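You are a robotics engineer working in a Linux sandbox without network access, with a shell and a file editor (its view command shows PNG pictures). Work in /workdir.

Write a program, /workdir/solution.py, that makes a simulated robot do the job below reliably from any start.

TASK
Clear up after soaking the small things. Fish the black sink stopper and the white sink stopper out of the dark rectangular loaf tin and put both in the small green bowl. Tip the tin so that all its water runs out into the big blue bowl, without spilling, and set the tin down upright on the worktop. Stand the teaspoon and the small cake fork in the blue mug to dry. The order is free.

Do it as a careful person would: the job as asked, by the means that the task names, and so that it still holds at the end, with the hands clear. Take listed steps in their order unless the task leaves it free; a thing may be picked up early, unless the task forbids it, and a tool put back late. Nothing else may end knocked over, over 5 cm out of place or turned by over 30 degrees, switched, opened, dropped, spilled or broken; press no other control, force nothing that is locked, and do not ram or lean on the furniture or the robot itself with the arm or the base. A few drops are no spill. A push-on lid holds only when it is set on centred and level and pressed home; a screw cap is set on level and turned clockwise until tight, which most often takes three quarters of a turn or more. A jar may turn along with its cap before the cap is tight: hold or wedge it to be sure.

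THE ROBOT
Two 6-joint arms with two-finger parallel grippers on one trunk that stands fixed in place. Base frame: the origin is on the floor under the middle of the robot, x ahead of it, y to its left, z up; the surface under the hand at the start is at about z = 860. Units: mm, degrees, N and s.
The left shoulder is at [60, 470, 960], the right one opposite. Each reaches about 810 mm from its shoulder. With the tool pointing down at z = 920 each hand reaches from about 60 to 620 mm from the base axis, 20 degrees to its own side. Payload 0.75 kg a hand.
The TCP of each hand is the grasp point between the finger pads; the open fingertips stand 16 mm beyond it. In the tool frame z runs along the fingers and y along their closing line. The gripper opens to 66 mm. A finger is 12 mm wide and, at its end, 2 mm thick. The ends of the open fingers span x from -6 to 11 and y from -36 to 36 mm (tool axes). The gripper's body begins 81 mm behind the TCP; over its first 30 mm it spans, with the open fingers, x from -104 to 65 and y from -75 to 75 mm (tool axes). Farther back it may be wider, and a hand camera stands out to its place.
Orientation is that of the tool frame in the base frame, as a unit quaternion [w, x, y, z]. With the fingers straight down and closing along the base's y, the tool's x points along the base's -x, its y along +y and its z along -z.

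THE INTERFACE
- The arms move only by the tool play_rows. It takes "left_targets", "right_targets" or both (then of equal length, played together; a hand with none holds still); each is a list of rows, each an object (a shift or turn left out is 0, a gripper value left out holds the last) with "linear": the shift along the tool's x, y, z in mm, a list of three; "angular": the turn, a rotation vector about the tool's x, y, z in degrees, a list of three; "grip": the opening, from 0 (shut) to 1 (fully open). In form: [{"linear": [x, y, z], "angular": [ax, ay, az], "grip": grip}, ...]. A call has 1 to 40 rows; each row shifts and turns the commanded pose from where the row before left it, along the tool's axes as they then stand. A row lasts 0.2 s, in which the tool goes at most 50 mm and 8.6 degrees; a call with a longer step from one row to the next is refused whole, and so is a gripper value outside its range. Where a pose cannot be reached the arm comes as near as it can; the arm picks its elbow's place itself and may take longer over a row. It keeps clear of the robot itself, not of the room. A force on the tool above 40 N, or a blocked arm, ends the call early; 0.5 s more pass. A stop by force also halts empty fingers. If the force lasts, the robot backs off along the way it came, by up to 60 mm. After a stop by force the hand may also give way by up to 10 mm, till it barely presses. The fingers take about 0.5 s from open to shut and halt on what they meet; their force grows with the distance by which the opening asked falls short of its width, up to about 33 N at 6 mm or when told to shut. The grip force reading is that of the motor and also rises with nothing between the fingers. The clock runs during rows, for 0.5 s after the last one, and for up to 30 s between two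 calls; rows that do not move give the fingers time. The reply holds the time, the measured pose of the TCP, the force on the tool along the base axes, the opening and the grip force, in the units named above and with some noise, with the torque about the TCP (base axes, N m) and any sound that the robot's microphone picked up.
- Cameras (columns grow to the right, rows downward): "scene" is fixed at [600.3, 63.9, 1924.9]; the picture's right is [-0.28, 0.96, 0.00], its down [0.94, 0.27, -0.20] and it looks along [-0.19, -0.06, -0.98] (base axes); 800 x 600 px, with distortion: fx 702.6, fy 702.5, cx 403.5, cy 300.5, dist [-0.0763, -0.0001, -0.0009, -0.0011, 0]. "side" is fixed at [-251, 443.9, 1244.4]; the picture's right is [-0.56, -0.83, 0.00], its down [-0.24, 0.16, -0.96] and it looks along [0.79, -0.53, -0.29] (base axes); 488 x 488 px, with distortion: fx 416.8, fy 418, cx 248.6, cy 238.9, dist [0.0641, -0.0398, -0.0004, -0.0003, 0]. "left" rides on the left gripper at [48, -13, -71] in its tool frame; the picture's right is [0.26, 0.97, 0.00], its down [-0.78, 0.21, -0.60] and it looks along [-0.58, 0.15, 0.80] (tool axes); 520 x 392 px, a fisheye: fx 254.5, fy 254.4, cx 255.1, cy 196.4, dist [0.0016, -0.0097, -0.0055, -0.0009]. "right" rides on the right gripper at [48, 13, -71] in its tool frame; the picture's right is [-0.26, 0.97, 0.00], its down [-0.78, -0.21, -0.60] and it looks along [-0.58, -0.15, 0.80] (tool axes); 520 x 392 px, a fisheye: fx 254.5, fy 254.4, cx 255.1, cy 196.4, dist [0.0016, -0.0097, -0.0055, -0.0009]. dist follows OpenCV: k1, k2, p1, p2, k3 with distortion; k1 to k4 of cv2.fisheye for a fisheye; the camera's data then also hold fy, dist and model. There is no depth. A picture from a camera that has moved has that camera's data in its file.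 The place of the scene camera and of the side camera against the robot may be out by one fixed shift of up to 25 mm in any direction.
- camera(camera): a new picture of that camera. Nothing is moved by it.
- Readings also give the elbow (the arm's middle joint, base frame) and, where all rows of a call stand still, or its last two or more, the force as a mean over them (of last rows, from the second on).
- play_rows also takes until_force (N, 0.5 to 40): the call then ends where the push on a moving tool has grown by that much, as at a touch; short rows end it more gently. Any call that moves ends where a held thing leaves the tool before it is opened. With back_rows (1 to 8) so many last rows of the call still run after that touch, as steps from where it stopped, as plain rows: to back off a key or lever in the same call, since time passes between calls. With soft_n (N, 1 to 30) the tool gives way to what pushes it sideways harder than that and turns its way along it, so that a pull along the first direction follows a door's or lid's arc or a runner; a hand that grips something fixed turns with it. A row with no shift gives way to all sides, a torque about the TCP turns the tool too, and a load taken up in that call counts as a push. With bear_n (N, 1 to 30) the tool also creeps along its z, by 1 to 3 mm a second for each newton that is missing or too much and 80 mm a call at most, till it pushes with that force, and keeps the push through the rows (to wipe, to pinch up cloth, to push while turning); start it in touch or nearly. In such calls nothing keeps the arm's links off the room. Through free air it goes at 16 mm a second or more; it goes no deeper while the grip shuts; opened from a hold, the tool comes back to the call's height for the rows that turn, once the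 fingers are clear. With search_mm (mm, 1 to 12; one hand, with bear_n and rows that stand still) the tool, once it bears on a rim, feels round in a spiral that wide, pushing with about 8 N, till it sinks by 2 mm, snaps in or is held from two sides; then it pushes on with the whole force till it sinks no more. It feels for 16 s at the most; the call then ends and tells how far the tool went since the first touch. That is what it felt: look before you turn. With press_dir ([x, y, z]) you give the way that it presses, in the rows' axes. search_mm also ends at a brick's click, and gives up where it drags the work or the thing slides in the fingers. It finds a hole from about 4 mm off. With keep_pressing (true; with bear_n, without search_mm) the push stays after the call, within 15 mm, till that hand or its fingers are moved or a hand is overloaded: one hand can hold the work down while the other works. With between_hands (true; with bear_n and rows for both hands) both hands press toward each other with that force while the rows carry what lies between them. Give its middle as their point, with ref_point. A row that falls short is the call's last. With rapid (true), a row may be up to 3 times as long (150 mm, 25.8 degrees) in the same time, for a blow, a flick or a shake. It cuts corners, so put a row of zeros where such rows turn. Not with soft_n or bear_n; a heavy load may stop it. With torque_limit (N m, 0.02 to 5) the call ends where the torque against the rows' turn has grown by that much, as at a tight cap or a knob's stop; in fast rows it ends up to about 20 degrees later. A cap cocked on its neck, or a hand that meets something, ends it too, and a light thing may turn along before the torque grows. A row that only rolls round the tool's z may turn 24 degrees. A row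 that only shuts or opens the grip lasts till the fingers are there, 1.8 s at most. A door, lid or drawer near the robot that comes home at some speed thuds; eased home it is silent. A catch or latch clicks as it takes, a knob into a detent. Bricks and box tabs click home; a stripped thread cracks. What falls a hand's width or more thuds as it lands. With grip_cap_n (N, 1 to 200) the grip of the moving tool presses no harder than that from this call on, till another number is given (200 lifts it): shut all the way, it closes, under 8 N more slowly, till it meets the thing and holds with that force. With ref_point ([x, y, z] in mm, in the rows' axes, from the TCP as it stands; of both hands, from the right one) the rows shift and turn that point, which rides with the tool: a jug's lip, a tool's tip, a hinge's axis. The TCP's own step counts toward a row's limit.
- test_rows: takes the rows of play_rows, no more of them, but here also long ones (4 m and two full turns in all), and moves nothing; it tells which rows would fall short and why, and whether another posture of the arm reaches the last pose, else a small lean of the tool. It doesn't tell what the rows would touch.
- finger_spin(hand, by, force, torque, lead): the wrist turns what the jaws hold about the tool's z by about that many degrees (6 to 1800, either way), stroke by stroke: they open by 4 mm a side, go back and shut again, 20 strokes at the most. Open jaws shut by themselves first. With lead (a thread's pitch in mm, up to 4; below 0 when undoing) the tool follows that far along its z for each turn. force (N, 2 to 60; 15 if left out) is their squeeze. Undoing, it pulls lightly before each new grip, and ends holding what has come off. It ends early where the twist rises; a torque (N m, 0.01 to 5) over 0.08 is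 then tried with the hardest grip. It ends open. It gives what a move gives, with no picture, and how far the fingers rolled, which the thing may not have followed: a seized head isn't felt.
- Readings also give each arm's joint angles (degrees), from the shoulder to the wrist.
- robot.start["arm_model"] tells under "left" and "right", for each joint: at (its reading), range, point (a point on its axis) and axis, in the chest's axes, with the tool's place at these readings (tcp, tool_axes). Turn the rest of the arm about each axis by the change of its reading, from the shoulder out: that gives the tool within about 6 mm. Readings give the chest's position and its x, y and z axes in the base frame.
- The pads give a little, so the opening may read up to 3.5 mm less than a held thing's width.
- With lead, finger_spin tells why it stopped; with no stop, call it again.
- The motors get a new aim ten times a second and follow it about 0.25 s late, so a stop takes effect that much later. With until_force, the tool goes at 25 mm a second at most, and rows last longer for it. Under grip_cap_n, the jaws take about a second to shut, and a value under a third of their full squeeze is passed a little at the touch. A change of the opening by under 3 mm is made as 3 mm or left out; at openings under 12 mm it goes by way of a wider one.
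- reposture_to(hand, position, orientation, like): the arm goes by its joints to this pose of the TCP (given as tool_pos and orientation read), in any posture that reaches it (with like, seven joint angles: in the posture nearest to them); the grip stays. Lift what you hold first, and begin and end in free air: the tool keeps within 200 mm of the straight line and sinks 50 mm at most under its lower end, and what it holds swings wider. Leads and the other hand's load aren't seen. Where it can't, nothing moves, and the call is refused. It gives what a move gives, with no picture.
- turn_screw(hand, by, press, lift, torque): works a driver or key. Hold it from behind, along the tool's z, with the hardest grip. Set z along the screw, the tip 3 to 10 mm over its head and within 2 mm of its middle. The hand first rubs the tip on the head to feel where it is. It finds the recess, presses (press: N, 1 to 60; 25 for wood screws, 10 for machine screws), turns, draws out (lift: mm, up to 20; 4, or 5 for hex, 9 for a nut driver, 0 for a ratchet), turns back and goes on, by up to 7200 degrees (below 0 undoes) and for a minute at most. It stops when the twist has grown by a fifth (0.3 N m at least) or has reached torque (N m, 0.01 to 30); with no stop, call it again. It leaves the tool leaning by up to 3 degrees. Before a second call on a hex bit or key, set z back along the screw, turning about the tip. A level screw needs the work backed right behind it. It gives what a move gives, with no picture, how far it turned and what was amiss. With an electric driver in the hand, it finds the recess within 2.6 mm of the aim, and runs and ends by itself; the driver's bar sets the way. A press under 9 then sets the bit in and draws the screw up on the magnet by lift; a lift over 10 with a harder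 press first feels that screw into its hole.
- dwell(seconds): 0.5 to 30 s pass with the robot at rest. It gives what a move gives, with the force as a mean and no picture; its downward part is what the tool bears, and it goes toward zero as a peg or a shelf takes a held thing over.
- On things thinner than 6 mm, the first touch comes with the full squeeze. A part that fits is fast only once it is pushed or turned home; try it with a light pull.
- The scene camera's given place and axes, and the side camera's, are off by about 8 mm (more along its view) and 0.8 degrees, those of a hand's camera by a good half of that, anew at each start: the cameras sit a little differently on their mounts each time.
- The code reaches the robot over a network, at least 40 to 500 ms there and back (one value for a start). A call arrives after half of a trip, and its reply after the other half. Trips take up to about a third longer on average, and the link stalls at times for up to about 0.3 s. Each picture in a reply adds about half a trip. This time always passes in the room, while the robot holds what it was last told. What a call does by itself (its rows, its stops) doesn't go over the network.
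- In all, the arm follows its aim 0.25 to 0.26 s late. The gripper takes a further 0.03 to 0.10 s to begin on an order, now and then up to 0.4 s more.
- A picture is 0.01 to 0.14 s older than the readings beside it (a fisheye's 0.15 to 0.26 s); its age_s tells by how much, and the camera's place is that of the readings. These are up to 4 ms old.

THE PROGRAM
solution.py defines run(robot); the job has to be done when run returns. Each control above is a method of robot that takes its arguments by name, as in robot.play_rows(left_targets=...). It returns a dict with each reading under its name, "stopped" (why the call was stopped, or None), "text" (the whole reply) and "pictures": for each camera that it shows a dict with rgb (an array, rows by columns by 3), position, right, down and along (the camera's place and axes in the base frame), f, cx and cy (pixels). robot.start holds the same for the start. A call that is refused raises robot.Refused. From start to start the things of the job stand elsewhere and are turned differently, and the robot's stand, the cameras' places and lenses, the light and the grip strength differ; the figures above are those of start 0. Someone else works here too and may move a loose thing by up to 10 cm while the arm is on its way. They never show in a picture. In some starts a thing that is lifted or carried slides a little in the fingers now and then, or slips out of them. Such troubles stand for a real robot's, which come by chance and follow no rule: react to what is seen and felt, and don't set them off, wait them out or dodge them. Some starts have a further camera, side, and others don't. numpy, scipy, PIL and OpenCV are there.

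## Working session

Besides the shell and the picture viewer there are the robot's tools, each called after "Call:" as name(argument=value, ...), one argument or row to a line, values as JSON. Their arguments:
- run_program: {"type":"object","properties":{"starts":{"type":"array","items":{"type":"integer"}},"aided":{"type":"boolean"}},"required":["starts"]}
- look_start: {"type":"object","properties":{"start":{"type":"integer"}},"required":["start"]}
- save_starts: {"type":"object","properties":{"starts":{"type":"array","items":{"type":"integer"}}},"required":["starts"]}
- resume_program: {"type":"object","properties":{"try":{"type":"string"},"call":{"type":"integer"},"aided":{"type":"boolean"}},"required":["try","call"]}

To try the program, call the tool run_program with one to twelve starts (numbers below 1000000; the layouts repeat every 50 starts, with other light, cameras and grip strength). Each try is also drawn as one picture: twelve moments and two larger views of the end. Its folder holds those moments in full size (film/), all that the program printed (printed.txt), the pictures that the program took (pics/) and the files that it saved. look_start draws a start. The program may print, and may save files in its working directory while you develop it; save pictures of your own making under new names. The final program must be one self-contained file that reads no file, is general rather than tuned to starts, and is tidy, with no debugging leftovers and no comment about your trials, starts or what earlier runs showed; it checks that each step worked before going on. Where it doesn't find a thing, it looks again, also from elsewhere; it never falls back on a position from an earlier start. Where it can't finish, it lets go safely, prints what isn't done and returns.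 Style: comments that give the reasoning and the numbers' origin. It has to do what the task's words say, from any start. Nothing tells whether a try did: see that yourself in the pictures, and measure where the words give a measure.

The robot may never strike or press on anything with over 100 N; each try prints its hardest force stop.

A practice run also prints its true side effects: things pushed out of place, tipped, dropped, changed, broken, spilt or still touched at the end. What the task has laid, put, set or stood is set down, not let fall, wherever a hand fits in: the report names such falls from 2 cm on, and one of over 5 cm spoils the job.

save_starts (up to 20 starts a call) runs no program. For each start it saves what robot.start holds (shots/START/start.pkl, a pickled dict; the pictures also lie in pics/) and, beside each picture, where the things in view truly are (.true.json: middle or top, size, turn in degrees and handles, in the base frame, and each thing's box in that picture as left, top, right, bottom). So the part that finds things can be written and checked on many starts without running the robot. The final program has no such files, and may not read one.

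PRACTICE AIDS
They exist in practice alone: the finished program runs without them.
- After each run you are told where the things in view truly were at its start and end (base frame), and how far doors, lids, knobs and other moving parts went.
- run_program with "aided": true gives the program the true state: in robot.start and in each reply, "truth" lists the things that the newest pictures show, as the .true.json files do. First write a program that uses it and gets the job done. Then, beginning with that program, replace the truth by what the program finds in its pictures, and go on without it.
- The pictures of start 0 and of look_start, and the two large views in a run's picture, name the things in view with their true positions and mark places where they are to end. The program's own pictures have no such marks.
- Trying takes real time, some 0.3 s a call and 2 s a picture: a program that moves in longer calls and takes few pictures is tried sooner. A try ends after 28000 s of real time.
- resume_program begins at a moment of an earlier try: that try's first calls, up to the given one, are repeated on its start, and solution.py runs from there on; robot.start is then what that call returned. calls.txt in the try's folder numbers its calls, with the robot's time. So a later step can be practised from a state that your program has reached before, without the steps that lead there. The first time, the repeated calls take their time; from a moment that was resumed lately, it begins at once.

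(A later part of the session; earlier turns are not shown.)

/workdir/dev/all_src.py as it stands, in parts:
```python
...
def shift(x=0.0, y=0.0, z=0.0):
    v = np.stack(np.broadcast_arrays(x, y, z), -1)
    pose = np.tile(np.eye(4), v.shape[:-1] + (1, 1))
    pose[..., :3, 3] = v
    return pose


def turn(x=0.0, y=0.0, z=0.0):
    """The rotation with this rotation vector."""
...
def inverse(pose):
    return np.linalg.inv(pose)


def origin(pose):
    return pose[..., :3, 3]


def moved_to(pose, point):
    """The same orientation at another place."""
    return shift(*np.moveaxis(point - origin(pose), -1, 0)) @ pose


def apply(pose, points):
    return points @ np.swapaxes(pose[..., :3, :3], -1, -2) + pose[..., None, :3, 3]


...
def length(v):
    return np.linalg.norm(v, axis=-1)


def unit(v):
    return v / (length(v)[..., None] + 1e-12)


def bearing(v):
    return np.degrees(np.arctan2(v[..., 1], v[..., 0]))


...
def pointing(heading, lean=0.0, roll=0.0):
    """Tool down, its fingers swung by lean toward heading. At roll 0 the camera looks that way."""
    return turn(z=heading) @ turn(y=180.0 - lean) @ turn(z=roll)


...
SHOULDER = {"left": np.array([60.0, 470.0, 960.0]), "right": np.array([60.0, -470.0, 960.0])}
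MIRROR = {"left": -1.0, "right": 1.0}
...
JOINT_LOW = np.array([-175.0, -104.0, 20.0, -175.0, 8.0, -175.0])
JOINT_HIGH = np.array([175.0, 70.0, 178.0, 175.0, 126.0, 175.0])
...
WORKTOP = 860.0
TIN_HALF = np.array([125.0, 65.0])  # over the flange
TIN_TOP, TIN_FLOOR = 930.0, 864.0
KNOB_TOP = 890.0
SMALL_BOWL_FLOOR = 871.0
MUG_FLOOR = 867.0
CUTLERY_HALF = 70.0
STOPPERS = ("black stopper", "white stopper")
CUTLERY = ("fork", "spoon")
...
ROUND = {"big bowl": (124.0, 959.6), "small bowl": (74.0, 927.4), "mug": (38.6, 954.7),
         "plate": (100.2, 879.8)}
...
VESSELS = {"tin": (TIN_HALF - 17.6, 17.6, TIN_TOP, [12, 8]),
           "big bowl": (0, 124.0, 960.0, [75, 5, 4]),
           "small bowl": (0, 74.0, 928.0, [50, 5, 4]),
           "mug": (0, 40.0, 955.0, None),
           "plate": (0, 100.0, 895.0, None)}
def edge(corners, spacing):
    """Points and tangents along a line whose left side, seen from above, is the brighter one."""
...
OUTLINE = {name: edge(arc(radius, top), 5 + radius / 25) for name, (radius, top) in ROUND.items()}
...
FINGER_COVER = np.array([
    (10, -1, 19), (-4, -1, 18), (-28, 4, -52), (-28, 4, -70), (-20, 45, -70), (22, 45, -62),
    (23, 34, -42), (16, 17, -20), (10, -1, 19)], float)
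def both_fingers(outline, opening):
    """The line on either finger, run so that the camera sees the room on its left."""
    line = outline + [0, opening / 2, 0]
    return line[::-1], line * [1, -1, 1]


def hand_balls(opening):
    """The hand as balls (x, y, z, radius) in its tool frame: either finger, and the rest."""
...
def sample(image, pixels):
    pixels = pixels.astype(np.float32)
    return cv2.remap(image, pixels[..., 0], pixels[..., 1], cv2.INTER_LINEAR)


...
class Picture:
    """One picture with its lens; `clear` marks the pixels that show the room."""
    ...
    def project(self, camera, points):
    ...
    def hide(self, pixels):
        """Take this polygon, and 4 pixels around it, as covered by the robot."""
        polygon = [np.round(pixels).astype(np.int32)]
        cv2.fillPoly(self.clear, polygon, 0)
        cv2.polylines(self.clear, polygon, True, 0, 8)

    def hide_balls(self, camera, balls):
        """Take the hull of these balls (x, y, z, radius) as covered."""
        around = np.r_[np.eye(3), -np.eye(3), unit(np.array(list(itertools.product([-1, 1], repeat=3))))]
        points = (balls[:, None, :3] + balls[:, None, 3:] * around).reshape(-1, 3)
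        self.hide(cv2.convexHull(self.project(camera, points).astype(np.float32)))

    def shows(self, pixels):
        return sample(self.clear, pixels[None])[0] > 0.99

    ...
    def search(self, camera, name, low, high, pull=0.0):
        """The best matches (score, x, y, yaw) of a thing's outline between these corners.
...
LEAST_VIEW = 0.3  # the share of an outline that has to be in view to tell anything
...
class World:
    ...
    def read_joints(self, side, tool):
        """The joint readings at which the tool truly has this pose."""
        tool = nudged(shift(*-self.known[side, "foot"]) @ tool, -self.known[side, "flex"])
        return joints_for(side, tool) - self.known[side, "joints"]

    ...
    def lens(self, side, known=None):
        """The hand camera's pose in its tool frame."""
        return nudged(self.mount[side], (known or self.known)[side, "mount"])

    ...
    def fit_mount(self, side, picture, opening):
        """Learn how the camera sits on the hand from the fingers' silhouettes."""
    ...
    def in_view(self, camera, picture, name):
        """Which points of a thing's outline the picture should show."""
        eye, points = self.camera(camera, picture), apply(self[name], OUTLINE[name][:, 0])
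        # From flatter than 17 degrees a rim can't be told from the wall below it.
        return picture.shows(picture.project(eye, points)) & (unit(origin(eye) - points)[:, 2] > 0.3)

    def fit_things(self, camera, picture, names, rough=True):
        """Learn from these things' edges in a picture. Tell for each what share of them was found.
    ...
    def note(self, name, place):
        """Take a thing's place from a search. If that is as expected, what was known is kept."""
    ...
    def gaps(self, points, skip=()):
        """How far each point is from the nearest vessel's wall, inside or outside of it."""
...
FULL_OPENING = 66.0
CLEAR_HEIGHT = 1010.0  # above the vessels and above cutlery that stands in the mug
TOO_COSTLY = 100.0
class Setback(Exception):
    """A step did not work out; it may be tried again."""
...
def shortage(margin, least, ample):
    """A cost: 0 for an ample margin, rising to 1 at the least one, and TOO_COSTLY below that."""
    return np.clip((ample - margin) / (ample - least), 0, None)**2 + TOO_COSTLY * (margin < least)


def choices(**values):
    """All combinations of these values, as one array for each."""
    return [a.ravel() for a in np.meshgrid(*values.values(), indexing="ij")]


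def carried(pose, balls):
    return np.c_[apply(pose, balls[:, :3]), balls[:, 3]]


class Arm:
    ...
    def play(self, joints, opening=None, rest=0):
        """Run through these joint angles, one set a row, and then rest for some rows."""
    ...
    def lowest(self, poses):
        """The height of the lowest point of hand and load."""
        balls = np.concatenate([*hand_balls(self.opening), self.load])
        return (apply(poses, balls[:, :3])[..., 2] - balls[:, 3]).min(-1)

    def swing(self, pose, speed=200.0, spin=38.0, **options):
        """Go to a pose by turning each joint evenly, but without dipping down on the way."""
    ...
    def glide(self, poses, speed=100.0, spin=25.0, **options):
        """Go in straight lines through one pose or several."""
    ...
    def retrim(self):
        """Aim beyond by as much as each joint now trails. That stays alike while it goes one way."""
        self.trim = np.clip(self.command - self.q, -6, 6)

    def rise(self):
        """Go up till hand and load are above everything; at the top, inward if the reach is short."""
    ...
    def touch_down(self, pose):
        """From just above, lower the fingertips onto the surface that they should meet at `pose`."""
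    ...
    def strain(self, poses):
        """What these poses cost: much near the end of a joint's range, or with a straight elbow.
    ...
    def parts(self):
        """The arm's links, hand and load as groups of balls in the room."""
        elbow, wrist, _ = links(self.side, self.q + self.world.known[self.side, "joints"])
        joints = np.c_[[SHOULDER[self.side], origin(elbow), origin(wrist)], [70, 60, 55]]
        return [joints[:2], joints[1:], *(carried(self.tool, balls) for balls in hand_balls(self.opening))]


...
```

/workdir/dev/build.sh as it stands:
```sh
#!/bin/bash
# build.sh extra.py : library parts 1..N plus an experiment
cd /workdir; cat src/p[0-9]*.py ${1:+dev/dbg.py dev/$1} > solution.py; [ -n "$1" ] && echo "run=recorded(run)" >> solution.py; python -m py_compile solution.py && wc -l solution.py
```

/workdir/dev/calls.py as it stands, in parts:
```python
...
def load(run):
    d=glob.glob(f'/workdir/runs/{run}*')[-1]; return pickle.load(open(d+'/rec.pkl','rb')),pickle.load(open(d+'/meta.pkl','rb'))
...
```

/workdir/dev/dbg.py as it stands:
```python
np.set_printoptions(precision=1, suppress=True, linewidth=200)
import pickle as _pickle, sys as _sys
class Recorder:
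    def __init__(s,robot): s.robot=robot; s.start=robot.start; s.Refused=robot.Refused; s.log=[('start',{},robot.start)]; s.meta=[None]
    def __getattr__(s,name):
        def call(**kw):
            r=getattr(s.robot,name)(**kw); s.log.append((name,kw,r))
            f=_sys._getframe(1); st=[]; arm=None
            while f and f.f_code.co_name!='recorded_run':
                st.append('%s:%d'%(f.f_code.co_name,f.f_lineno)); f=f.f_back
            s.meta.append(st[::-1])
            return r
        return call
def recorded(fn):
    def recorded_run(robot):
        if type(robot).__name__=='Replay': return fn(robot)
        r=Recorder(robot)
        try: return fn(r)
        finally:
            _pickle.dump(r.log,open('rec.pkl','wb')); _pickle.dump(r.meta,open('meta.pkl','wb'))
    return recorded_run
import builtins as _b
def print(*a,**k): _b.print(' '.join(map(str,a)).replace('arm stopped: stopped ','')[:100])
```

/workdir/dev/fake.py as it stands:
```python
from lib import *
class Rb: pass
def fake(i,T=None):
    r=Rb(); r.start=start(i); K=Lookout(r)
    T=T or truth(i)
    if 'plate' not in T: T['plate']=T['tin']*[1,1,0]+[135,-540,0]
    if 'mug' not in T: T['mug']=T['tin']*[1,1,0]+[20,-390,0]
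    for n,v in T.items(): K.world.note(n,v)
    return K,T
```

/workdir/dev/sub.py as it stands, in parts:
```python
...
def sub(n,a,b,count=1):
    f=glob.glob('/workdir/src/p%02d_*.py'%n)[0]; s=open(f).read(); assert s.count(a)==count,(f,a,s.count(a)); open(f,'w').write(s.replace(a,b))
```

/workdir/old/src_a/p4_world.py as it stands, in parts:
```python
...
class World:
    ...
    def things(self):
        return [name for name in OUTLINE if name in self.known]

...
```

View /workdir/dev/z.png

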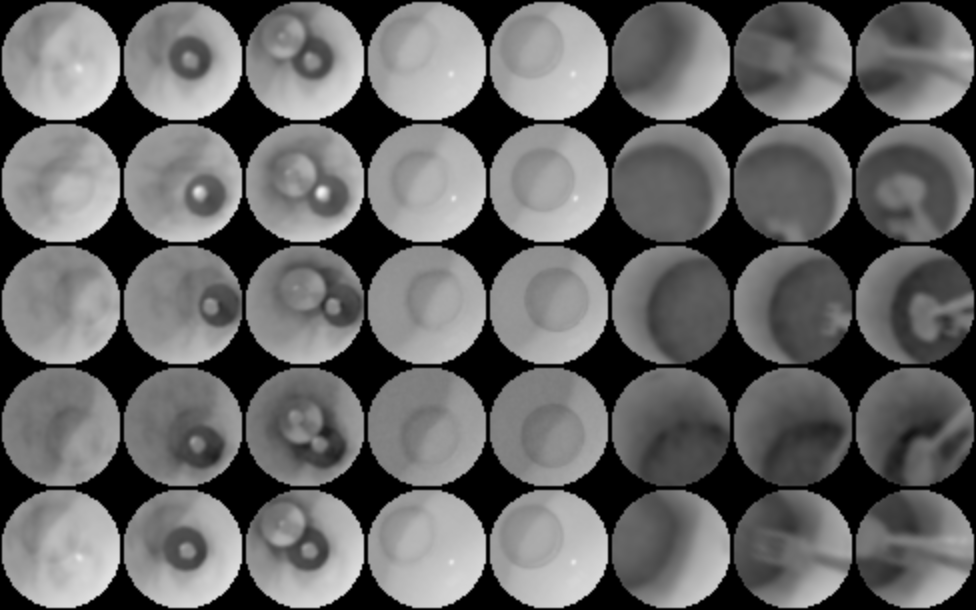

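```bash
cd /workdir/dev; cat sub.py; python - <<'E'
from sub import sub
sub(2,'''    finger = np.array([(3, 1, 13, 4), (2, 3, 3, 8), (1, 7, -15, 13), (0, 13, -45, 22)], float)
    finger[:, 1] += opening / 2
    # The body lies within the box that the robot's description gives; then camera and wrist.
    body = [(x, y, -96, 15) for x in (-89, -55, -20, 15, 50) for y in (-60, -30, 0, 30, 60)]
    body += [(48, -13, -76, 20), (48, 13, -76, 20), (0, 0, -150, 55), (0, 0, -200, 50)]
    return finger, finger * [1, -1, 1, 1], np.array(body, float)
''','''    finger = np.array([(3, 1, 13, 4), (2, 3, 3, 8), (1, 7, -15, 13), (0, 13, -45, 20),
                       (-12, 15, -62, 15), (12, 15, -62, 15)], float)
    finger[:, 1] += opening / 2
    # Within the box that the robot's description gives, the body is a cross: the fingers' rail,
    # 44 mm wide, and across it a bracket on one side and the camera on the other.
    rail = [(x, y, z, 9) for x in (-17, 17) for y in np.linspace(-70, 70, 9) for z in (-86, -102)]
    bracket = [(x, y, -96, 16) for x in (-89, -65, -40) for y in (-12, 12)]
    camera, wrist = [(48, -13, -76, 20), (48, 13, -76, 20)], [(0, 0, -150, 55), (0, 0, -200, 50)]
    return finger, finger * [1, -1, 1, 1], np.array(rail + bracket + camera + wrist, float)
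''')
sub(2,'''           "plate": (0, 100.0, 895.0, None)}
''','''           "plate": (0, 100.0, 895.0, None)}
BESIDE_TIN = {name: shape for name, shape in VESSELS.items() if name != "tin"}
# The mug's handle, and cutlery that stands in it, may be on any side of it.
MUG_HANDLE = {"mug": (0, 77.0, 945.0, None)}
STANDING_CUTLERY = {"mug": (0, 56.0, 1000.0, None)}
''')
sub(2,'''CUTLERY = ("fork", "spoon")
''','''CUTLERY = ("spoon", "fork")
# Where each thing belongs; of the tin, its water.
HOME = {**dict.fromkeys(STOPPERS, "small bowl"), "tin": "big bowl", **dict.fromkeys(CUTLERY, "mug")}
''')
sub(4,'''    def gaps(self, points, skip=()):''','''    def gaps(self, points, shapes=VESSELS):''')
sub(4,'''in VESSELS.items():
            if name not in self.lying or name in skip:''','''in shapes.items():
            if name not in self.lying:''')
sub(5,'''    """A step did not work out; it may be tried again."""
''','''    """A step did not work out; it may be tried again."""


class Moved(Setback):
    """A thing is no longer where it was seen."""


class Lost(Setback):
    """No camera finds a thing."""


class Plan:
    """The cheapest of some options. `further` adds to an option's cost and is slow to reckon."""

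    def __init__(self, options, costs, further=lambda option: 0.0):
        self.cost, self.option = TOO_COSTLY, None
        for i in np.argsort(costs):
            if costs[i] >= self.cost:
                break
            cost = costs[i] + further(options[i])
            if cost < self.cost:
                self.cost, self.option = cost, options[i]

    def best(self, what):
        if self.option is None:
            raise Setback(f"there is no way to {what}")
        return self.option
''')
sub(5,'''        self.taken_at = None  # the tool's pose at which that was taken
''','''        self.taken_at = None  # the tool's pose at which that was taken
        self.mishaps = []  # joint angles at which something went wrong
''')
sub(5,'''            if reply["stopped"]:  # the next row then starts from the measured pose
                self.command, self.trim = self.q, np.zeros(6)
                raise Setback(f"the {self.side} arm stopped: {reply['stopped']}")
''','''            if reply["stopped"]:  # the next row then starts from the measured pose
                self.command, self.trim = self.q, np.zeros(6)
            if len(self.load) and self.opening < EMPTY_OPENING:
                self.load = self.load[:0]
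                raise Setback(f"it has slipped out of the {self.side} hand")
            if reply["stopped"]:
                self.mishaps.append(self.q)
                raise Setback(f"the {self.side} arm {reply['stopped']}")
''')
sub(5,'''FULL_OPENING = 66.0
''','''FULL_OPENING, EMPTY_OPENING = 66.0, 1.0
''')
sub(5,'''        There the joints' friction alone reads as a force near the 40 N that stop the arm.
        """
        q = self.world.read_joints(self.side, poses)
        return (shortage(np.minimum(q - JOINT_LOW, JOINT_HIGH - q).min(-1), 3, 25)
                + 3 * shortage(q[..., 2], 28, 68))

    def crowding(self, poses, opening, skip=()):''','''        There the joints' friction alone reads as a force near the 40 N that stop the arm. Postures
        near a mishap cost more too, so that the next attempt is a different one.
        """
        q = self.world.read_joints(self.side, poses)
        return (shortage(np.minimum(q - JOINT_LOW, JOINT_HIGH - q).min(-1), 3, 25)
                + 3 * shortage(q[..., 2], 28, 68)
                + sum(2 * np.exp(-(length(q - mishap) / 12)**2) for mishap in self.mishaps))

    def crowding(self, poses, opening, shapes=VESSELS):''')
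sub(5,'''apply(poses, fingers[:, :3]), skip)''','''apply(poses, fingers[:, :3]), shapes)''')
sub(5,'''        far = np.minimum(self.world.gaps(centres), centres[..., 2] - WORKTOP - 20) - body[:, 3]
        return shortage(near.min(-1), 0, 12) + shortage(far.min(-1), 0, 30)
''','''        far = np.minimum(self.world.gaps(centres, shapes), centres[..., 2] - WORKTOP - 20) - body[:, 3]
        return 2 * shortage(near.min(-1), 0, 12) + 4 * shortage(far.min(-1), 0, 28)
''')
E
cat > ../src/p06_looking.py <<'E'
# ---------------------------------------------------------------------------------------------
# Finding things, and bringing a hand to them
# ---------------------------------------------------------------------------------------------

REACHED = ((250.0, -620.0), (780.0, 620.0))  # the corners of the worktop that the hands can reach
# An outline scores about 0.95 on its own thing, and less where it lies before the bright floor.
# Elsewhere a small outline scores up to 0.8, a large one up to 0.6.
GOOD_MATCH = {**dict.fromkeys(OUTLINE, 0.8), "tin": 0.7, "small bowl": 0.62, "big bowl": 0.6, "plate": 0.6}
SURE_MATCH = 0.9  # asked of a thing that should no longer be lying about


class Lookout:
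    def __init__(self, robot):
        self.robot = robot
        self.world = World(robot.start)
        self.arms = {side: Arm(robot, self.world, side) for side in SHOULDER}
        self.scene = None  # the scene camera's last picture
        self.done = set()  # the things that have been brought where they belong

    def calibrate(self, arm):
        """Hold the fingers up before the bright wall, to see where the camera sits on the hand."""
        for heading, lean in ((10, 65), (25, 75), (-10, 55), (0, 85)):
            arm.swing(shift(*SHOULDER[arm.side]) @ turn(z=heading) @ shift(320, 0, 250)
                      @ pointing(0, lean), rest=1, opening=FULL_OPENING)
            picture = Picture(self.robot.camera(camera=arm.side)["pictures"][arm.side])
            if self.world.fit_mount(arm.side, picture, arm.opening) > 0.9:
                return

    def park(self, arm):
        """Out to the arm's own side, in front of the worktop and out of the scene camera's way."""
        heading = -25 * MIRROR[arm.side]
        pose = shift(*SHOULDER[arm.side]) @ turn(z=heading) @ shift(210, 0, 190) @ pointing(0)
        if length(origin(pose) - origin(arm.tool)) > 50:
            arm.rise()
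            arm.swing(pose, opening=None if len(arm.load) else FULL_OPENING)

    def picture(self, camera):
        """A new picture, with the robot and what it holds marked as covered."""
        picture = Picture(self.robot.camera(camera=camera)["pictures"][camera])
        eye = self.world.camera(camera, picture)
        for side, arm in self.arms.items():
            if side == camera:
                for line in both_fingers(FINGER_COVER, arm.opening):
                    picture.hide(picture.project(self.world.lens(side), edge(line, 6)[:, 0]))
            elif camera == "scene":
                self.scene = picture
                for balls in arm.parts():
                    picture.hide_balls(eye, balls)
            if len(arm.load) and camera in (side, "scene"):
                picture.hide_balls(eye, carried(arm.tool, arm.load))
        return picture

    def survey(self, camera="scene", names=tuple(OUTLINE)):
        """Search a picture all over for these things, and tell which of them it shows."""
        world, picture = self.world, self.picture(camera)
        if camera in SHOULDER:
            world.fit_things(camera, picture, world.lying - set(names))
        seen = set()
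        # The vessels come first: they set the picture's scale right for the small things.
        for groups in ([[name] for name in VESSELS], [STOPPERS, CUTLERY]):
            eye, found = world.camera(camera, picture), {}
            for group in groups:
                found.update(self.tell_apart(picture, eye, [name for name in group if name in names]))
            for name, place in found.items():
                world.note(name, place)
            world.fit_things(camera, picture, found, rough=False)
            seen.update(found)
        return seen

    def tell_apart(self, picture, eye, names):
        """The places of things that look alike: the best matches that don't share one spot."""
        options = []
        for name in names:
            matches = [match for match in picture.search(eye, name, *REACHED)
                       if self.plausible(name, match[1:3])]
            # At a fixed score a thing may also be out of sight.
            unseen = SURE_MATCH if name in self.done - {"tin"} else GOOD_MATCH[name]
            options.append([(unseen, name, None), *((match[0], name, match[1:]) for match in matches)])

        def score(pick):
            spots = [place[:2] for _, _, place in pick if place is not None]
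            apart = all(length(a - b) > 20 for a, b in itertools.combinations(spots, 2))
            return apart * sum(option[0] for option in pick)

        best = max(itertools.product(*options), key=score)
        return {name: place for _, name, place in best if place is not None}

    def plausible(self, name, spot):
        """Loose things don't lie on a vessel's rim, nor are they sought where they belong."""
        if name in VESSELS:
            return True
        home = HOME[name]
        if home in self.world.lying and length(spot - origin(self.world[home])[:2]) < ROUND[home][0]:
            return False
        return self.world.gaps(np.r_[spot, KNOB_TOP][None])[0] > 5

    def find(self, *names):
        """See where everything is. What the scene camera misses of these, the hands look for."""
        missing = set(names) - self.survey()
        for side, arm in self.arms.items():
            for heading, lean in ((35, 15), (55, 0), (15, 0), (35, 35), (35, -15)):
                if missing:
                    arm.swing(shift(*SHOULDER[side]) @ turn(z=heading * MIRROR[side]) @ shift(330, 0, 300)
                              @ pointing(0, lean) @ shift(z=120), rest=1)
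                    missing -= self.survey(side, missing)
            self.park(arm)
        if missing:
            raise Lost(f"no camera finds the {' and the '.join(sorted(missing))}")

    def inside(self, vessel):
        """The tones that the scene camera last saw through a round vessel's mouth."""
        radius, top = ROUND[vessel]
        spots = np.stack(choices(x=np.linspace(-0.9, 0.9, 41), y=np.linspace(-0.9, 0.9, 41)), -1)
        spots = spots[length(spots) < 0.9] * radius
        points = apply(self.world[vessel], np.c_[spots, np.full(len(spots), top)])
        return sample(self.scene.tone, self.scene.project(self.world.camera("scene", self.scene), points[None]))[0]

    def look(self, arm, name):
        """See to a thing's place, by the hand's camera or the scene's. Tell how far it is off."""
        world, missed = self.world, False
        for camera in (arm.side, "scene"):
            picture = self.picture(camera)
            world.fit_things(camera, picture, world.lying - {name})
            if world.in_view(camera, picture, name).mean() <= LEAST_VIEW:
                continue
            known = copy.deepcopy(world.known)
            before = known[name]
            matches = picture.search(world.camera(camera, picture), name, before[:2] - 40,
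                                     before[:2] + 40, pull=0.001)
            matched = len(matches) and matches[0, 0] > 0.7
            world.note(name, matches[0, 1:] if matched else before)
            # A thing that is half covered matches badly, but its edges can still bear out its place.
            share = world.fit_things(camera, picture, [name], rough=False).get(name, 0)
            if share > (0.35 if matched else 0.5):
                off = world.known[name] - before
                return length(off[:2]) + abs(off[2])
            world.known, missed = known, missed or share < 0.25 or matched
        if missed:
            raise Moved(f"the {name} isn't where it was")
        return 0.0

    def viewpoint(self, arm, name, grasp):
        """A pose like `grasp`, well above the vessels, from which the camera sees all of a thing."""
        thing = apply(self.world[name], OUTLINE[name][:, 0])
        ahead, aside, back, tip = choices(ahead=np.arange(-90, 91, 30), aside=[-40, 0, 40],
                                          back=[140, 180, 220], tip=[-30, -15, 0, 15, 30])
        poses = moved_to(grasp, thing.mean(0)) @ turn(y=tip) @ shift(ahead, aside, -back)
        x, y, z = np.moveaxis(apply(inverse(poses @ self.world.lens(arm.side)), thing), -1, 0)
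        # The camera's view is clear from 42 to 12 degrees above its axis, and between the fingers.
        up, sideways = np.degrees(np.arctan2(-y, z)), np.degrees(np.arctan2(np.abs(x), z))
        hidden = (up > 40) | (sideways > 40) | ((up < 14) & (sideways > 14)) | (up < -20)
        cost = (arm.strain(poses) + 6 * hidden.mean(-1) + (tip / 60)**2
                + (length(origin(poses) - origin(grasp) - [0, 0, 150]) / 150)**2
                + TOO_COSTLY * (arm.lowest(poses) < CLEAR_HEIGHT))
        return Plan(poses, cost).best(f"look at the {name}")

    def size_up(self, name, plan):
        """Choose an arm and a grip, and look from close by that the thing is where the plan has it."""
        arm = min(self.arms.values(), key=lambda arm: plan(arm).cost)
        for _ in range(3):
            grip = plan(arm).best(f"take the {name}")
            arm.swing(self.viewpoint(arm, name, self.world[name] @ grip), rest=1, opening=FULL_OPENING)
            if self.look(arm, name) < 15:
                return arm, grip
        raise Moved(f"the {name} doesn't stay in place")

    def close_in(self, arm, name, poses, opening=None):
        """Go through these poses, given in a thing's frame, and see at each that it has stayed."""
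        for pose in poses:
            arm.glide(self.world[name] @ pose, speed=70, rest=1, opening=opening)
            if self.look(arm, name) > 8:
                raise Moved(f"the {name} has moved")
            arm.retrim()

    def take_hold(self, arm, name, widths, balls):
        """Shut the fingers on a thing, and make sure by their opening that it is between them."""
        opening = arm.opening
        arm.grip(0)
        if not widths[0] <= arm.opening <= widths[1]:
            arm.mishaps.append(arm.q)
            arm.grip(opening)
            raise Setback(f"the fingers didn't get hold of the {name}")
        arm.load = carried(inverse(arm.tool) @ self.world[name], balls)
        arm.taken_at = arm.tool
        self.world.lying.discard(name)

    def bring(self, arm, vessel, plan, heights):
        """Lower what is held into a vessel in these steps. If that is moved, find it anew."""
        arm.rise()
        for _ in range(3):
            release = plan().best(f"reach into the {vessel}")
            arm.swing(shift(z=heights[0]) @ self.world[vessel] @ release, rest=1)
            try:
                if self.look(arm, vessel) < 15:
                    self.close_in(arm, vessel, shift(z=heights[1:]) @ release)
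                    return
            except Moved:
                self.park(arm)
                self.find(vessel)
        raise Moved(f"the {vessel} doesn't stay in place")

    def let_go(self, arm, opening):
        arm.load = arm.load[:0]
        arm.grip(opening)

    def put_back(self, arm):
        """Set what is held down where it was taken, gently enough for a tin with water in it."""
        arm.rise()
        above = shift(z=CLEAR_HEIGHT - WORKTOP) @ arm.taken_at
        arm.swing(above, speed=80, spin=20)
        for height in (70, 20, 0):
            arm.retrim()
            arm.glide(shift(z=height) @ arm.taken_at, speed=50)
        self.let_go(arm, min(arm.opening + 30, FULL_OPENING))

    def withdraw(self):
        """Put down what the hands still hold and take them away, starting anew after a stop."""
        for arm in self.arms.values():
            for _ in range(4):
                try:
                    if len(arm.load):
                        self.put_back(arm)
                    self.park(arm)
                    break
                except (Setback, self.robot.Refused) as setback:
                    print(f"While withdrawing: {setback}")


def outline_balls(name, radius):
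    return np.c_[OUTLINE[name][:, 0], np.full(len(OUTLINE[name]), radius)]


E
cat > ../src/p07_stoppers.py <<'E'
# ---------------------------------------------------------------------------------------------
# The stoppers
# ---------------------------------------------------------------------------------------------

KNOB_OPENING = 40.0  # 12 mm to spare on either side of a knob
KNOB_RELEASE = 30.0
KNOB_WIDTHS = (9.0, 19.0)


def plan_stopper_release(arm, name, grip):
    """The tool's pose, in the small bowl's frame, that sets a held stopper down."""
    bowl = arm.world["small bowl"]
    # The two lie side by side, 22 mm off the middle, where the floor has risen by some 5 mm.
    spot = shift(0, 22 if name == STOPPERS[0] else -22, SMALL_BOWL_FLOOR + 6 - TIN_FLOOR)
    poses = (turn(z=bearing(origin(bowl) - SHOULDER["left"])) @ spot
             @ turn(z=np.arange(0, 360, 15.0)) @ grip)
    tools = bowl @ poses
    twist = arm.world.read_joints(arm.side, tools)[:, 5]
    return Plan(poses, arm.strain(tools) + arm.strain(shift(z=150) @ tools)
                + arm.crowding(tools, KNOB_RELEASE) + (twist / 150)**2)


def plan_stopper(arm, name):
    """The grip, in the stopper's frame, that takes it by its knob."""
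    stopper = arm.world[name]
    lean, swerve = choices(lean=np.arange(0, 31, 5.0), swerve=np.arange(-90, 91, 15.0))
    heading = bearing(origin(stopper) - SHOULDER[arm.side]) + swerve
    # The fingertips lie 3 mm off the tool's axis. They stay 4 mm above the disc.
    grips = shift(z=KNOB_TOP - 10) @ pointing(heading, lean) @ shift(-3, 0, -10)
    tools = stopper @ grips
    cost = (arm.strain(tools) + arm.strain(shift(z=150) @ tools) + arm.crowding(tools, KNOB_OPENING)
            + (lean / 40)**2 + (swerve / 150)**2)
    return Plan(grips, cost, lambda grip: plan_stopper_release(arm, name, grip).cost)


def move_stopper(lookout, name):
    arm, grip = lookout.size_up(name, lambda arm: plan_stopper(arm, name))
    lookout.close_in(arm, name, shift(z=[90, 45, 14, 0]) @ grip, KNOB_OPENING)
    lookout.take_hold(arm, name, KNOB_WIDTHS, outline_balls(name, 5))
    lookout.bring(arm, "small bowl", lambda: plan_stopper_release(arm, name, grip), [150, 70, 15, 0])
    lookout.let_go(arm, KNOB_RELEASE)


E
cat > ../src/p08_tin.py <<'E'
# ---------------------------------------------------------------------------------------------
# The tin
# ---------------------------------------------------------------------------------------------

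WALL_OPENING = 44.0
WALL_WIDTHS = (1.5, 9.0)
# The walls slope by 10 degrees and the flange stands out beyond them. At this lean the outer
# finger meets the flange and, 50 mm lower, the wall, so that the tin can't sag in the grip.
WALL_LEAN, WALL_DEPTH = 14.0, 50.0
CARRY_HEIGHT = 985.0  # of the tin's lowest point: 25 mm above the big bowl
# Water that stands 25 mm deep reaches a corner's rim at 20 degrees, and since the walls slope
# the last of it has left at 80.
FIRST_TILT, LAST_TILT = 14.0, 102.0
# The tilts at which the bowl is looked at again, and the degrees a second on the way to each.
POUR_STAGES = ((26.0, 6), (40.0, 5), (58.0, 6), (80.0, 10), (LAST_TILT, 14))
TIN_CORNERS = np.array([(sx * x, sy * y, z) for sx in (1, -1) for sy in (1, -1)
                        for x, y, z in ((*TIN_HALF, TIN_TOP), (*(TIN_HALF - 16), WORKTOP))])


def tipped(tilt, way):
    """The tin's pose at this tilt, for a way to pour: (downhill, heading, swerve, x, y).

    It is tipped toward its corner in the direction `downhill`. That corner's lip stays over
    (x, y), short of it by the 25 mm that the stream carries. It points to `heading` at first, and
    turns by `swerve` on the way.
    """
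    downhill, heading, swerve, x, y = np.moveaxis(way, -1, 0)
    along = np.stack([np.cos(np.radians(downhill)), np.sin(np.radians(downhill))], -1)
    lip = np.sign(along) * (TIN_HALF - 17.6) + 14 * along
    pose = (turn(z=heading + swerve * (tilt - FIRST_TILT) / (LAST_TILT - FIRST_TILT)) @ shift(-25)
            @ turn(y=tilt) @ turn(z=-downhill) @ shift(-lip[..., 0], -lip[..., 1], -TIN_TOP))
    return shift(x, y, CARRY_HEIGHT - apply(pose, TIN_CORNERS)[..., 2].min(-1)) @ pose


def plan_pour(arm, grip, lifted):
    """The way to pour with this grip, starting from the tin's pose `lifted`."""
    bowl = origin(arm.world["big bowl"])[:2]
    downhill, twist, swerve, nearer = choices(
        downhill=[a + b for a in (0, 180) for b in (-60, -45, -30, 30, 45, 60)],
        twist=np.arange(-75, 76, 15.0), swerve=np.arange(-75, 76, 25.0), nearer=[0, 20, 40, 55])
    ways = np.c_[downhill, bearing(lifted[:2, 0]) + twist + downhill, swerve,
                 bowl + nearer[:, None] * unit(SHOULDER[arm.side][:2] - bowl)]
    tilts = np.array([FIRST_TILT, 30, 50, 75, LAST_TILT])
    tools = tipped(tilts[:, None], ways) @ grip
    joints = arm.world.read_joints(arm.side, np.concatenate([0 * tools[:1] + lifted @ grip, tools]))
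    travel = np.abs(np.diff(joints, axis=0)).max(-1)
    # Over a long side the water would come in a broad sheet, so the lip is best led lengthwise.
    cost = (arm.strain(tools).max(0) + (travel.sum(0) / 250)**2 + TOO_COSTLY * (travel.max(0) > 120)
            + (nearer / 45)**4 + (swerve / 120)**2 + 0.5 * np.sin(np.radians(downhill))**4)
    few = np.argsort(cost)[:100]
    return Plan(ways[few], cost[few] + arm.crowding(tools[:, few], 5, BESIDE_TIN).max(0))


def plan_tin(arm):
    """The grip on the middle of a long wall, in the tin's frame, that is best for pouring."""
    tin = arm.world["tin"]
    lifted = shift(z=CARRY_HEIGHT - WORKTOP) @ tin
    wall, roll, slant = choices(wall=[0, 180], roll=[0, 180], slant=np.arange(-27, 28, 9.0))
    grips = (turn(z=wall) @ shift(0, TIN_HALF[1] - 4, TIN_TOP) @ turn(x=-WALL_LEAN)
             @ shift(z=-WALL_DEPTH) @ pointing(0, slant, roll) @ shift(-3, 0, -16))
    cost = (arm.strain(tin @ grips) + arm.strain(lifted @ grips) + (slant / 40)**2
            + arm.crowding(tin @ grips, WALL_OPENING, BESIDE_TIN))
    return Plan(grips, cost, lambda grip: plan_pour(arm, grip, lifted).cost)


def free_place(arm, place, grip):
    """A place for the tin near this one, with room to the other vessels."""
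    x, y = choices(x=np.arange(-60, 61, 6.0), y=np.arange(-120, 121, 6.0))
    places = shift(x, y) @ place
    room = arm.world.gaps(apply(places, OUTLINE["tin"][:, 0]), BESIDE_TIN).min(-1)
    cost = shortage(room, 5, 35) + arm.strain(places @ grip) + (np.hypot(x, y) / 60)**2
    return Plan(places, cost).best("set the tin down")


def pour_out(lookout, arm, grip, lifted):
    """Tip the tin over the big bowl, and bring it back level whatever happens."""
    lookout.look(arm, "big bowl")
    way = plan_pour(arm, grip, lifted).best("pour into the big bowl")
    arm.retrim()
    arm.glide(tipped(FIRST_TILT, way) @ grip, speed=60, spin=12, rest=1)
    passed = [FIRST_TILT]
    try:
        for tilt, spin in POUR_STAGES:
            if lookout.look(arm, "big bowl") > 15:
                raise Moved("the big bowl has moved")
            arm.retrim()
            tilts = np.linspace(passed[-1], tilt, 4)[1:]
            arm.glide(tipped(tilts, way) @ grip, speed=60, spin=spin)
            passed.extend(tilts)
        arm.play([], rest=15)  # 3 s for the last drops
        lookout.done.add("tin")
    finally:
        for tilts in np.array_split(passed[::-1], min(len(passed), 2)):
            arm.glide(shift(z=20) @ tipped(tilts, way) @ grip)
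            arm.retrim()
        arm.glide(shift(z=15) @ lifted @ grip, speed=80, spin=20, rest=1)


def set_tin_down(lookout, arm, grip, place):
    try:
        lookout.look(arm, "big bowl")
    except Moved:
        lookout.survey(names=BESIDE_TIN)
    place = free_place(arm, place, grip)
    for height in (90, 45, 18, -6):
        arm.retrim()
        arm.glide(shift(z=height) @ place @ grip, speed=25 + height / 2)
    lookout.let_go(arm, WALL_OPENING)
    lookout.world.note("tin", [*origin(place)[:2], bearing(place[:2, 0])])
    arm.glide(arm.tool @ shift(z=-80))


def empty_tin(lookout, name):
    world = lookout.world
    arm, grip = lookout.size_up(name, plan_tin)
    lookout.close_in(arm, name, grip @ shift(z=[-110, -70, -40, -14, 0]), WALL_OPENING)
    lookout.take_hold(arm, name, WALL_WIDTHS, np.c_[TIN_CORNERS, np.zeros(8)])
    # The big bowl's rim may nearly overhang the tin, which therefore moves aside as it rises.
    place = free_place(arm, world[name], grip)
    lifted = shift(z=CARRY_HEIGHT - WORKTOP) @ place
    arm.trim = np.zeros(6)
    arm.glide([shift(z=30) @ world[name] @ grip, shift(z=80) @ place @ grip], speed=50)
    arm.retrim()
    arm.glide(lifted @ grip, speed=50, rest=1)
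    try:
        pour_out(lookout, arm, grip, lifted)
    finally:
        if len(arm.load):
            set_tin_down(lookout, arm, grip, place)


E
cat > ../src/p09_cutlery.py <<'E'
# ---------------------------------------------------------------------------------------------
# The cutlery
# ---------------------------------------------------------------------------------------------

HANDLE_OPENING = 30.0  # 9 mm to spare on either side of a handle
HANDLE_WIDTHS = (1.0, 15.0)
# A piece is held this far from its middle: standing in the mug, that is 25 mm above the rim.
HANDLE_SPOT = -42.0


def plan_cutlery_release(arm, grip, second):
    """The tool's pose, in the mug's frame, that stands a held piece in it head down."""
    facing, tilt = choices(facing=np.arange(0, 360, 10.0), tilt=[5, 10, 15, 20, 25])
    # The piece's top leans away from the hand, so that it falls clear of the fingers. The second
    # piece's tip goes in beside the first one's head, on the hand's side.
    tip = shift(14, 0, MUG_FLOOR + 13) if second else shift(3, 0, MUG_FLOOR + 7)
    poses = turn(z=facing) @ tip @ turn(y=90 - tilt) @ shift(-CUTLERY_HALF, 0, -WORKTOP - 5) @ grip
    mug = arm.world["mug"]
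    cost = arm.strain(mug @ poses) + arm.strain(shift(z=140) @ mug @ poses) + ((tilt - 15) / 20)**2
    poses, cost = poses[np.argsort(cost)[:40]], np.sort(cost)[:40]
    return Plan(poses, cost + arm.crowding(mug @ poses, HANDLE_OPENING)
                + np.minimum(arm.crowding(mug @ poses, HANDLE_OPENING, MUG_HANDLE) / 2, 3))


def plan_cutlery(arm, name, second):
    """The grip, in a piece's frame and with the fingertips on the worktop, that suits it best."""
    lean, sway, roll = choices(lean=np.arange(-25, 36, 5.0), sway=[0, -5, 5, -10, 10, -16, 16], roll=[0, 180])
    # The hand's rail is level with the mug's rim; swaying aside takes its end up and away. A lean
    # lowers the rear corner of a fingertip, which is 10 mm wide, and a sway one of the fingers.
    height = 5 * np.sin(np.radians(abs(lean))) + HANDLE_OPENING / 2 * np.sin(np.radians(abs(sway)))
    grips = (shift(HANDLE_SPOT, 0, WORKTOP + height) @ turn(x=sway) @ pointing(0, lean, roll)
             @ shift(-3, 0, -16))
    tools = arm.world[name] @ grips
    cost = (arm.strain(tools) + arm.strain(shift(z=130) @ tools) + arm.crowding(tools, HANDLE_OPENING)
            + (lean / 50)**2 + (sway / 7)**2)
    if second:
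        cost += np.minimum(arm.crowding(tools, HANDLE_OPENING, STANDING_CUTLERY), 6)
    return Plan(grips, cost, lambda grip: plan_cutlery_release(arm, grip, second).cost)


def stand_cutlery(lookout, name):
    second = bool(lookout.done & set(CUTLERY))
    arm, grip = lookout.size_up(name, lambda arm: plan_cutlery(arm, name, second))
    lookout.close_in(arm, name, shift(z=[90, 45, 12]) @ grip, HANDLE_OPENING)
    arm.touch_down(lookout.world[name] @ grip)
    lookout.take_hold(arm, name, HANDLE_WIDTHS, outline_balls(name, 3))
    lookout.bring(arm, "mug", lambda: plan_cutlery_release(arm, grip, second), [140, 100, 35, 0])
    lookout.let_go(arm, HANDLE_OPENING)


E
cat > ../src/p10_main.py <<'E'
# ---------------------------------------------------------------------------------------------
# The job
# ---------------------------------------------------------------------------------------------

# The stoppers come out before the tin is tipped. The spoon goes into the mug before the fork.
CHORES = {**dict.fromkeys(STOPPERS, move_stopper), "tin": empty_tin, **dict.fromkeys(CUTLERY, stand_cutlery)}
ATTEMPTS = 6
# The change of tone, over a fiftieth of a vessel's mouth, that shows something new in it. Grain
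# makes up to half of this; clear water changes the least.
ARRIVAL = {"small bowl": 20.0, "big bowl": 7.0, "mug": 15.0}


def attempt(lookout, name):
    """Do one chore, and see that it has worked."""
    home = HOME[name]
    lookout.find(name, home)
    before = lookout.inside(home)
    CHORES[name](lookout, name)
    lookout.done.add(name)
    lookout.withdraw()
    seen = lookout.survey()
    after = lookout.inside(home)
    change = np.percentile(np.abs(after - before * np.median(after / before)), 98)
    print(name, 'change %.0f' % change) if change < 1.5 * ARRIVAL[home] else None
    if change < ARRIVAL[home] or (name in seen) != (name == "tin"):
        lookout.done.discard(name)
        raise Setback(f"it isn't seen in the {home}")


def run(robot):
    lookout = Lookout(robot)
    for arm in lookout.arms.values():
        lookout.calibrate(arm)
        lookout.park(arm)
    for name in CHORES:
        for _ in range(ATTEMPTS):
            try:
                attempt(lookout, name)
                break
            except (Setback, robot.Refused) as setback:
                print(f"{name}: {setback}")
                lookout.withdraw()
                if isinstance(setback, Lost):
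                    break
    print("Not done:", [name for name in CHORES if name not in lookout.done])
E
./build.sh none.py
cat > t9.py <<'E'
from fake import *
import time
def clear(arm,tools,shapes=VESSELS):
    *f,body=hand_balls(30); c=apply(tools,body[:,:3])
    return (arm.world.gaps(c,shapes)-body[:,3]).min(-1)
for i in eval(sys.argv[1]):
    K,T=fake(i); out=[]; t0=time.time()
    def pick(plan):
        P={s:plan(a) for s,a in K.arms.items()}; s=min(P,key=lambda s:P[s].cost); return K.arms[s],P[s]
    for n in CUTLERY:
        arm,p=pick(lambda a:plan_cutlery(a,n,n=='fork')); g=p.option
        if g is None: out.append(n+' NOWAY'); continue
        r=K.world['mug']@plan_cutlery_release(arm,g,n=='fork').option; z=g[:3,2]
        out.append(f"{n[0]} {arm.side[0]} {p.cost:.1f} l{np.degrees(np.arcsin(z[0])):.0f} s{np.degrees(np.arctan2(z[1],-z[2])):.0f} r{int(g[0,0]>0)} c{clear(arm,K.world[n]@g):.0f} rel{clear(arm,r):.0f}/{clear(arm,r,MUG_HANDLE):.0f}")
    for n in STOPPERS:
        arm,p=pick(lambda a:plan_stopper(a,n)); out.append(f"{arm.side[0]} {p.cost:.1f}")
    arm,p=pick(plan_tin); w=plan_pour(arm,p.option,shift(z=125)@K.world['tin']).option
    out.append(f"tin {p.cost:.1f} {np.r_[w[0],w[2],length(w[3:]-T['big bowl'][:2])].round()}")
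    print(i,*out,'%.0fs'%(time.time()-t0),sep=' | ')
E
python t9.py "[0,3,5,7,8,9,10,12,13,20,22,29,31,33,39]"
```

```text
import glob
def sub(n,a,b,count=1):
    f=glob.glob('/workdir/src/p%02d_*.py'%n)[0]; s=open(f).read(); assert s.count(a)==count,(f,a,s.count(a)); open(f,'w').write(s.replace(a,b))
1307 solution.py
0 | s r 0.5 l10 s0 r0 c43 rel41/23 | f r 0.2 l5 s0 r0 c57 rel57/24 | l 0.5 | l 2.4 | tin 0.6 [45.  0. 20.] | 0s
3 | s r 0.6 l20 s0 r1 c25 rel36/26 | f r 0.2 l5 s0 r0 c57 rel44/24 | l 4.7 | l 3.6 | tin 0.6 [45.  0. 20.] | 1s
5 | s r 3.0 l5 s10 r0 c24 rel48/15 | f r 0.7 l5 s0 r0 c57 rel57/24 | l 6.1 | l 6.5 | tin 1.5 [45. 50. 20.] | 0s
7 | s r 0.2 l15 s0 r0 c94 rel55/26 | f r 0.8 l0 s0 r0 c58 rel53/19 | l 0.9 | l 2.2 | tin 0.4 [45. 25. 20.] | 0s
8 | s r 4.0 l-10 s0 r1 c23 rel18/-19 | f r 0.2 l5 s0 r0 c57 rel57/24 | l 1.2 | l 2.5 | tin 0.6 [45.  0. 20.] | 0s
9 | s r 2.6 l25 s-5 r0 c11 rel70/44 | f r 0.1 l5 s0 r0 c57 rel57/24 | l 0.5 | l 0.7 | tin 0.3 [30. 25.  0.] | 0s
10 | s r 0.8 l15 s-5 r0 c24 rel56/27 | f r 0.2 l5 s0 r0 c57 rel56/24 | l 1.9 | l 2.7 | tin 0.6 [45.  0. 20.] | 0s
12 | s r 7.7 l5 s16 r0 c23 rel49/17 | f r 0.2 l5 s0 r0 c57 rel57/24 | l 0.8 | l 2.4 | tin 0.6 [45.  0. 20.] | 0s
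13 | s r 0.4 l10 s0 r0 c74 rel55/23 | f r 0.8 l0 s0 r0 c58 rel53/19 | l 0.5 | l 2.2 | tin 0.4 [45. 25. 20.] | 0s
20 | s r 2.9 l5 s5 r0 c9 rel46/14 | f r 0.7 l0 s0 r0 c37 rel53/19 | l 0.5 | l 2.4 | tin 0.6 [45.  0. 20.] | 1s
22 | s r 8.5 l-15 s-10 r1 c39 rel16/-21 | f r 3.1 l0 s5 r0 c67 rel47/21 | l 1.4 | l 4.5 | tin 0.7 [45. 25. 20.] | 0s
29 | s r 1.8 l35 s0 r0 c13 rel76/56 | f r 0.1 l10 s0 r0 c55 rel58/29 | l 0.5 | l 0.7 | tin 0.3 [30. 25.  0.] | 0s
31 | s r 5.1 l-10 s5 r1 c25 rel19/-18 | f r 0.2 l5 s0 r0 c57 rel57/24 | l 0.6 | l 2.4 | tin 0.6 [45.  0. 20.] | 0s
33 | s r 4.7 l-5 s-5 r0 c12 rel33/1 | f r 1.5 l-5 s0 r0 c36 rel44/10 | l 0.9 | l 2.9 | tin 0.8 [45.  0. 20.] | 1s
39 | s r 6.5 l0 s10 r0 c11 rel38/5 | f r 0.2 l5 s0 r0 c57 rel57/24 | l 1.0 | l 2.4 | tin 0.6 [45.  0. 20.] | 0s
```

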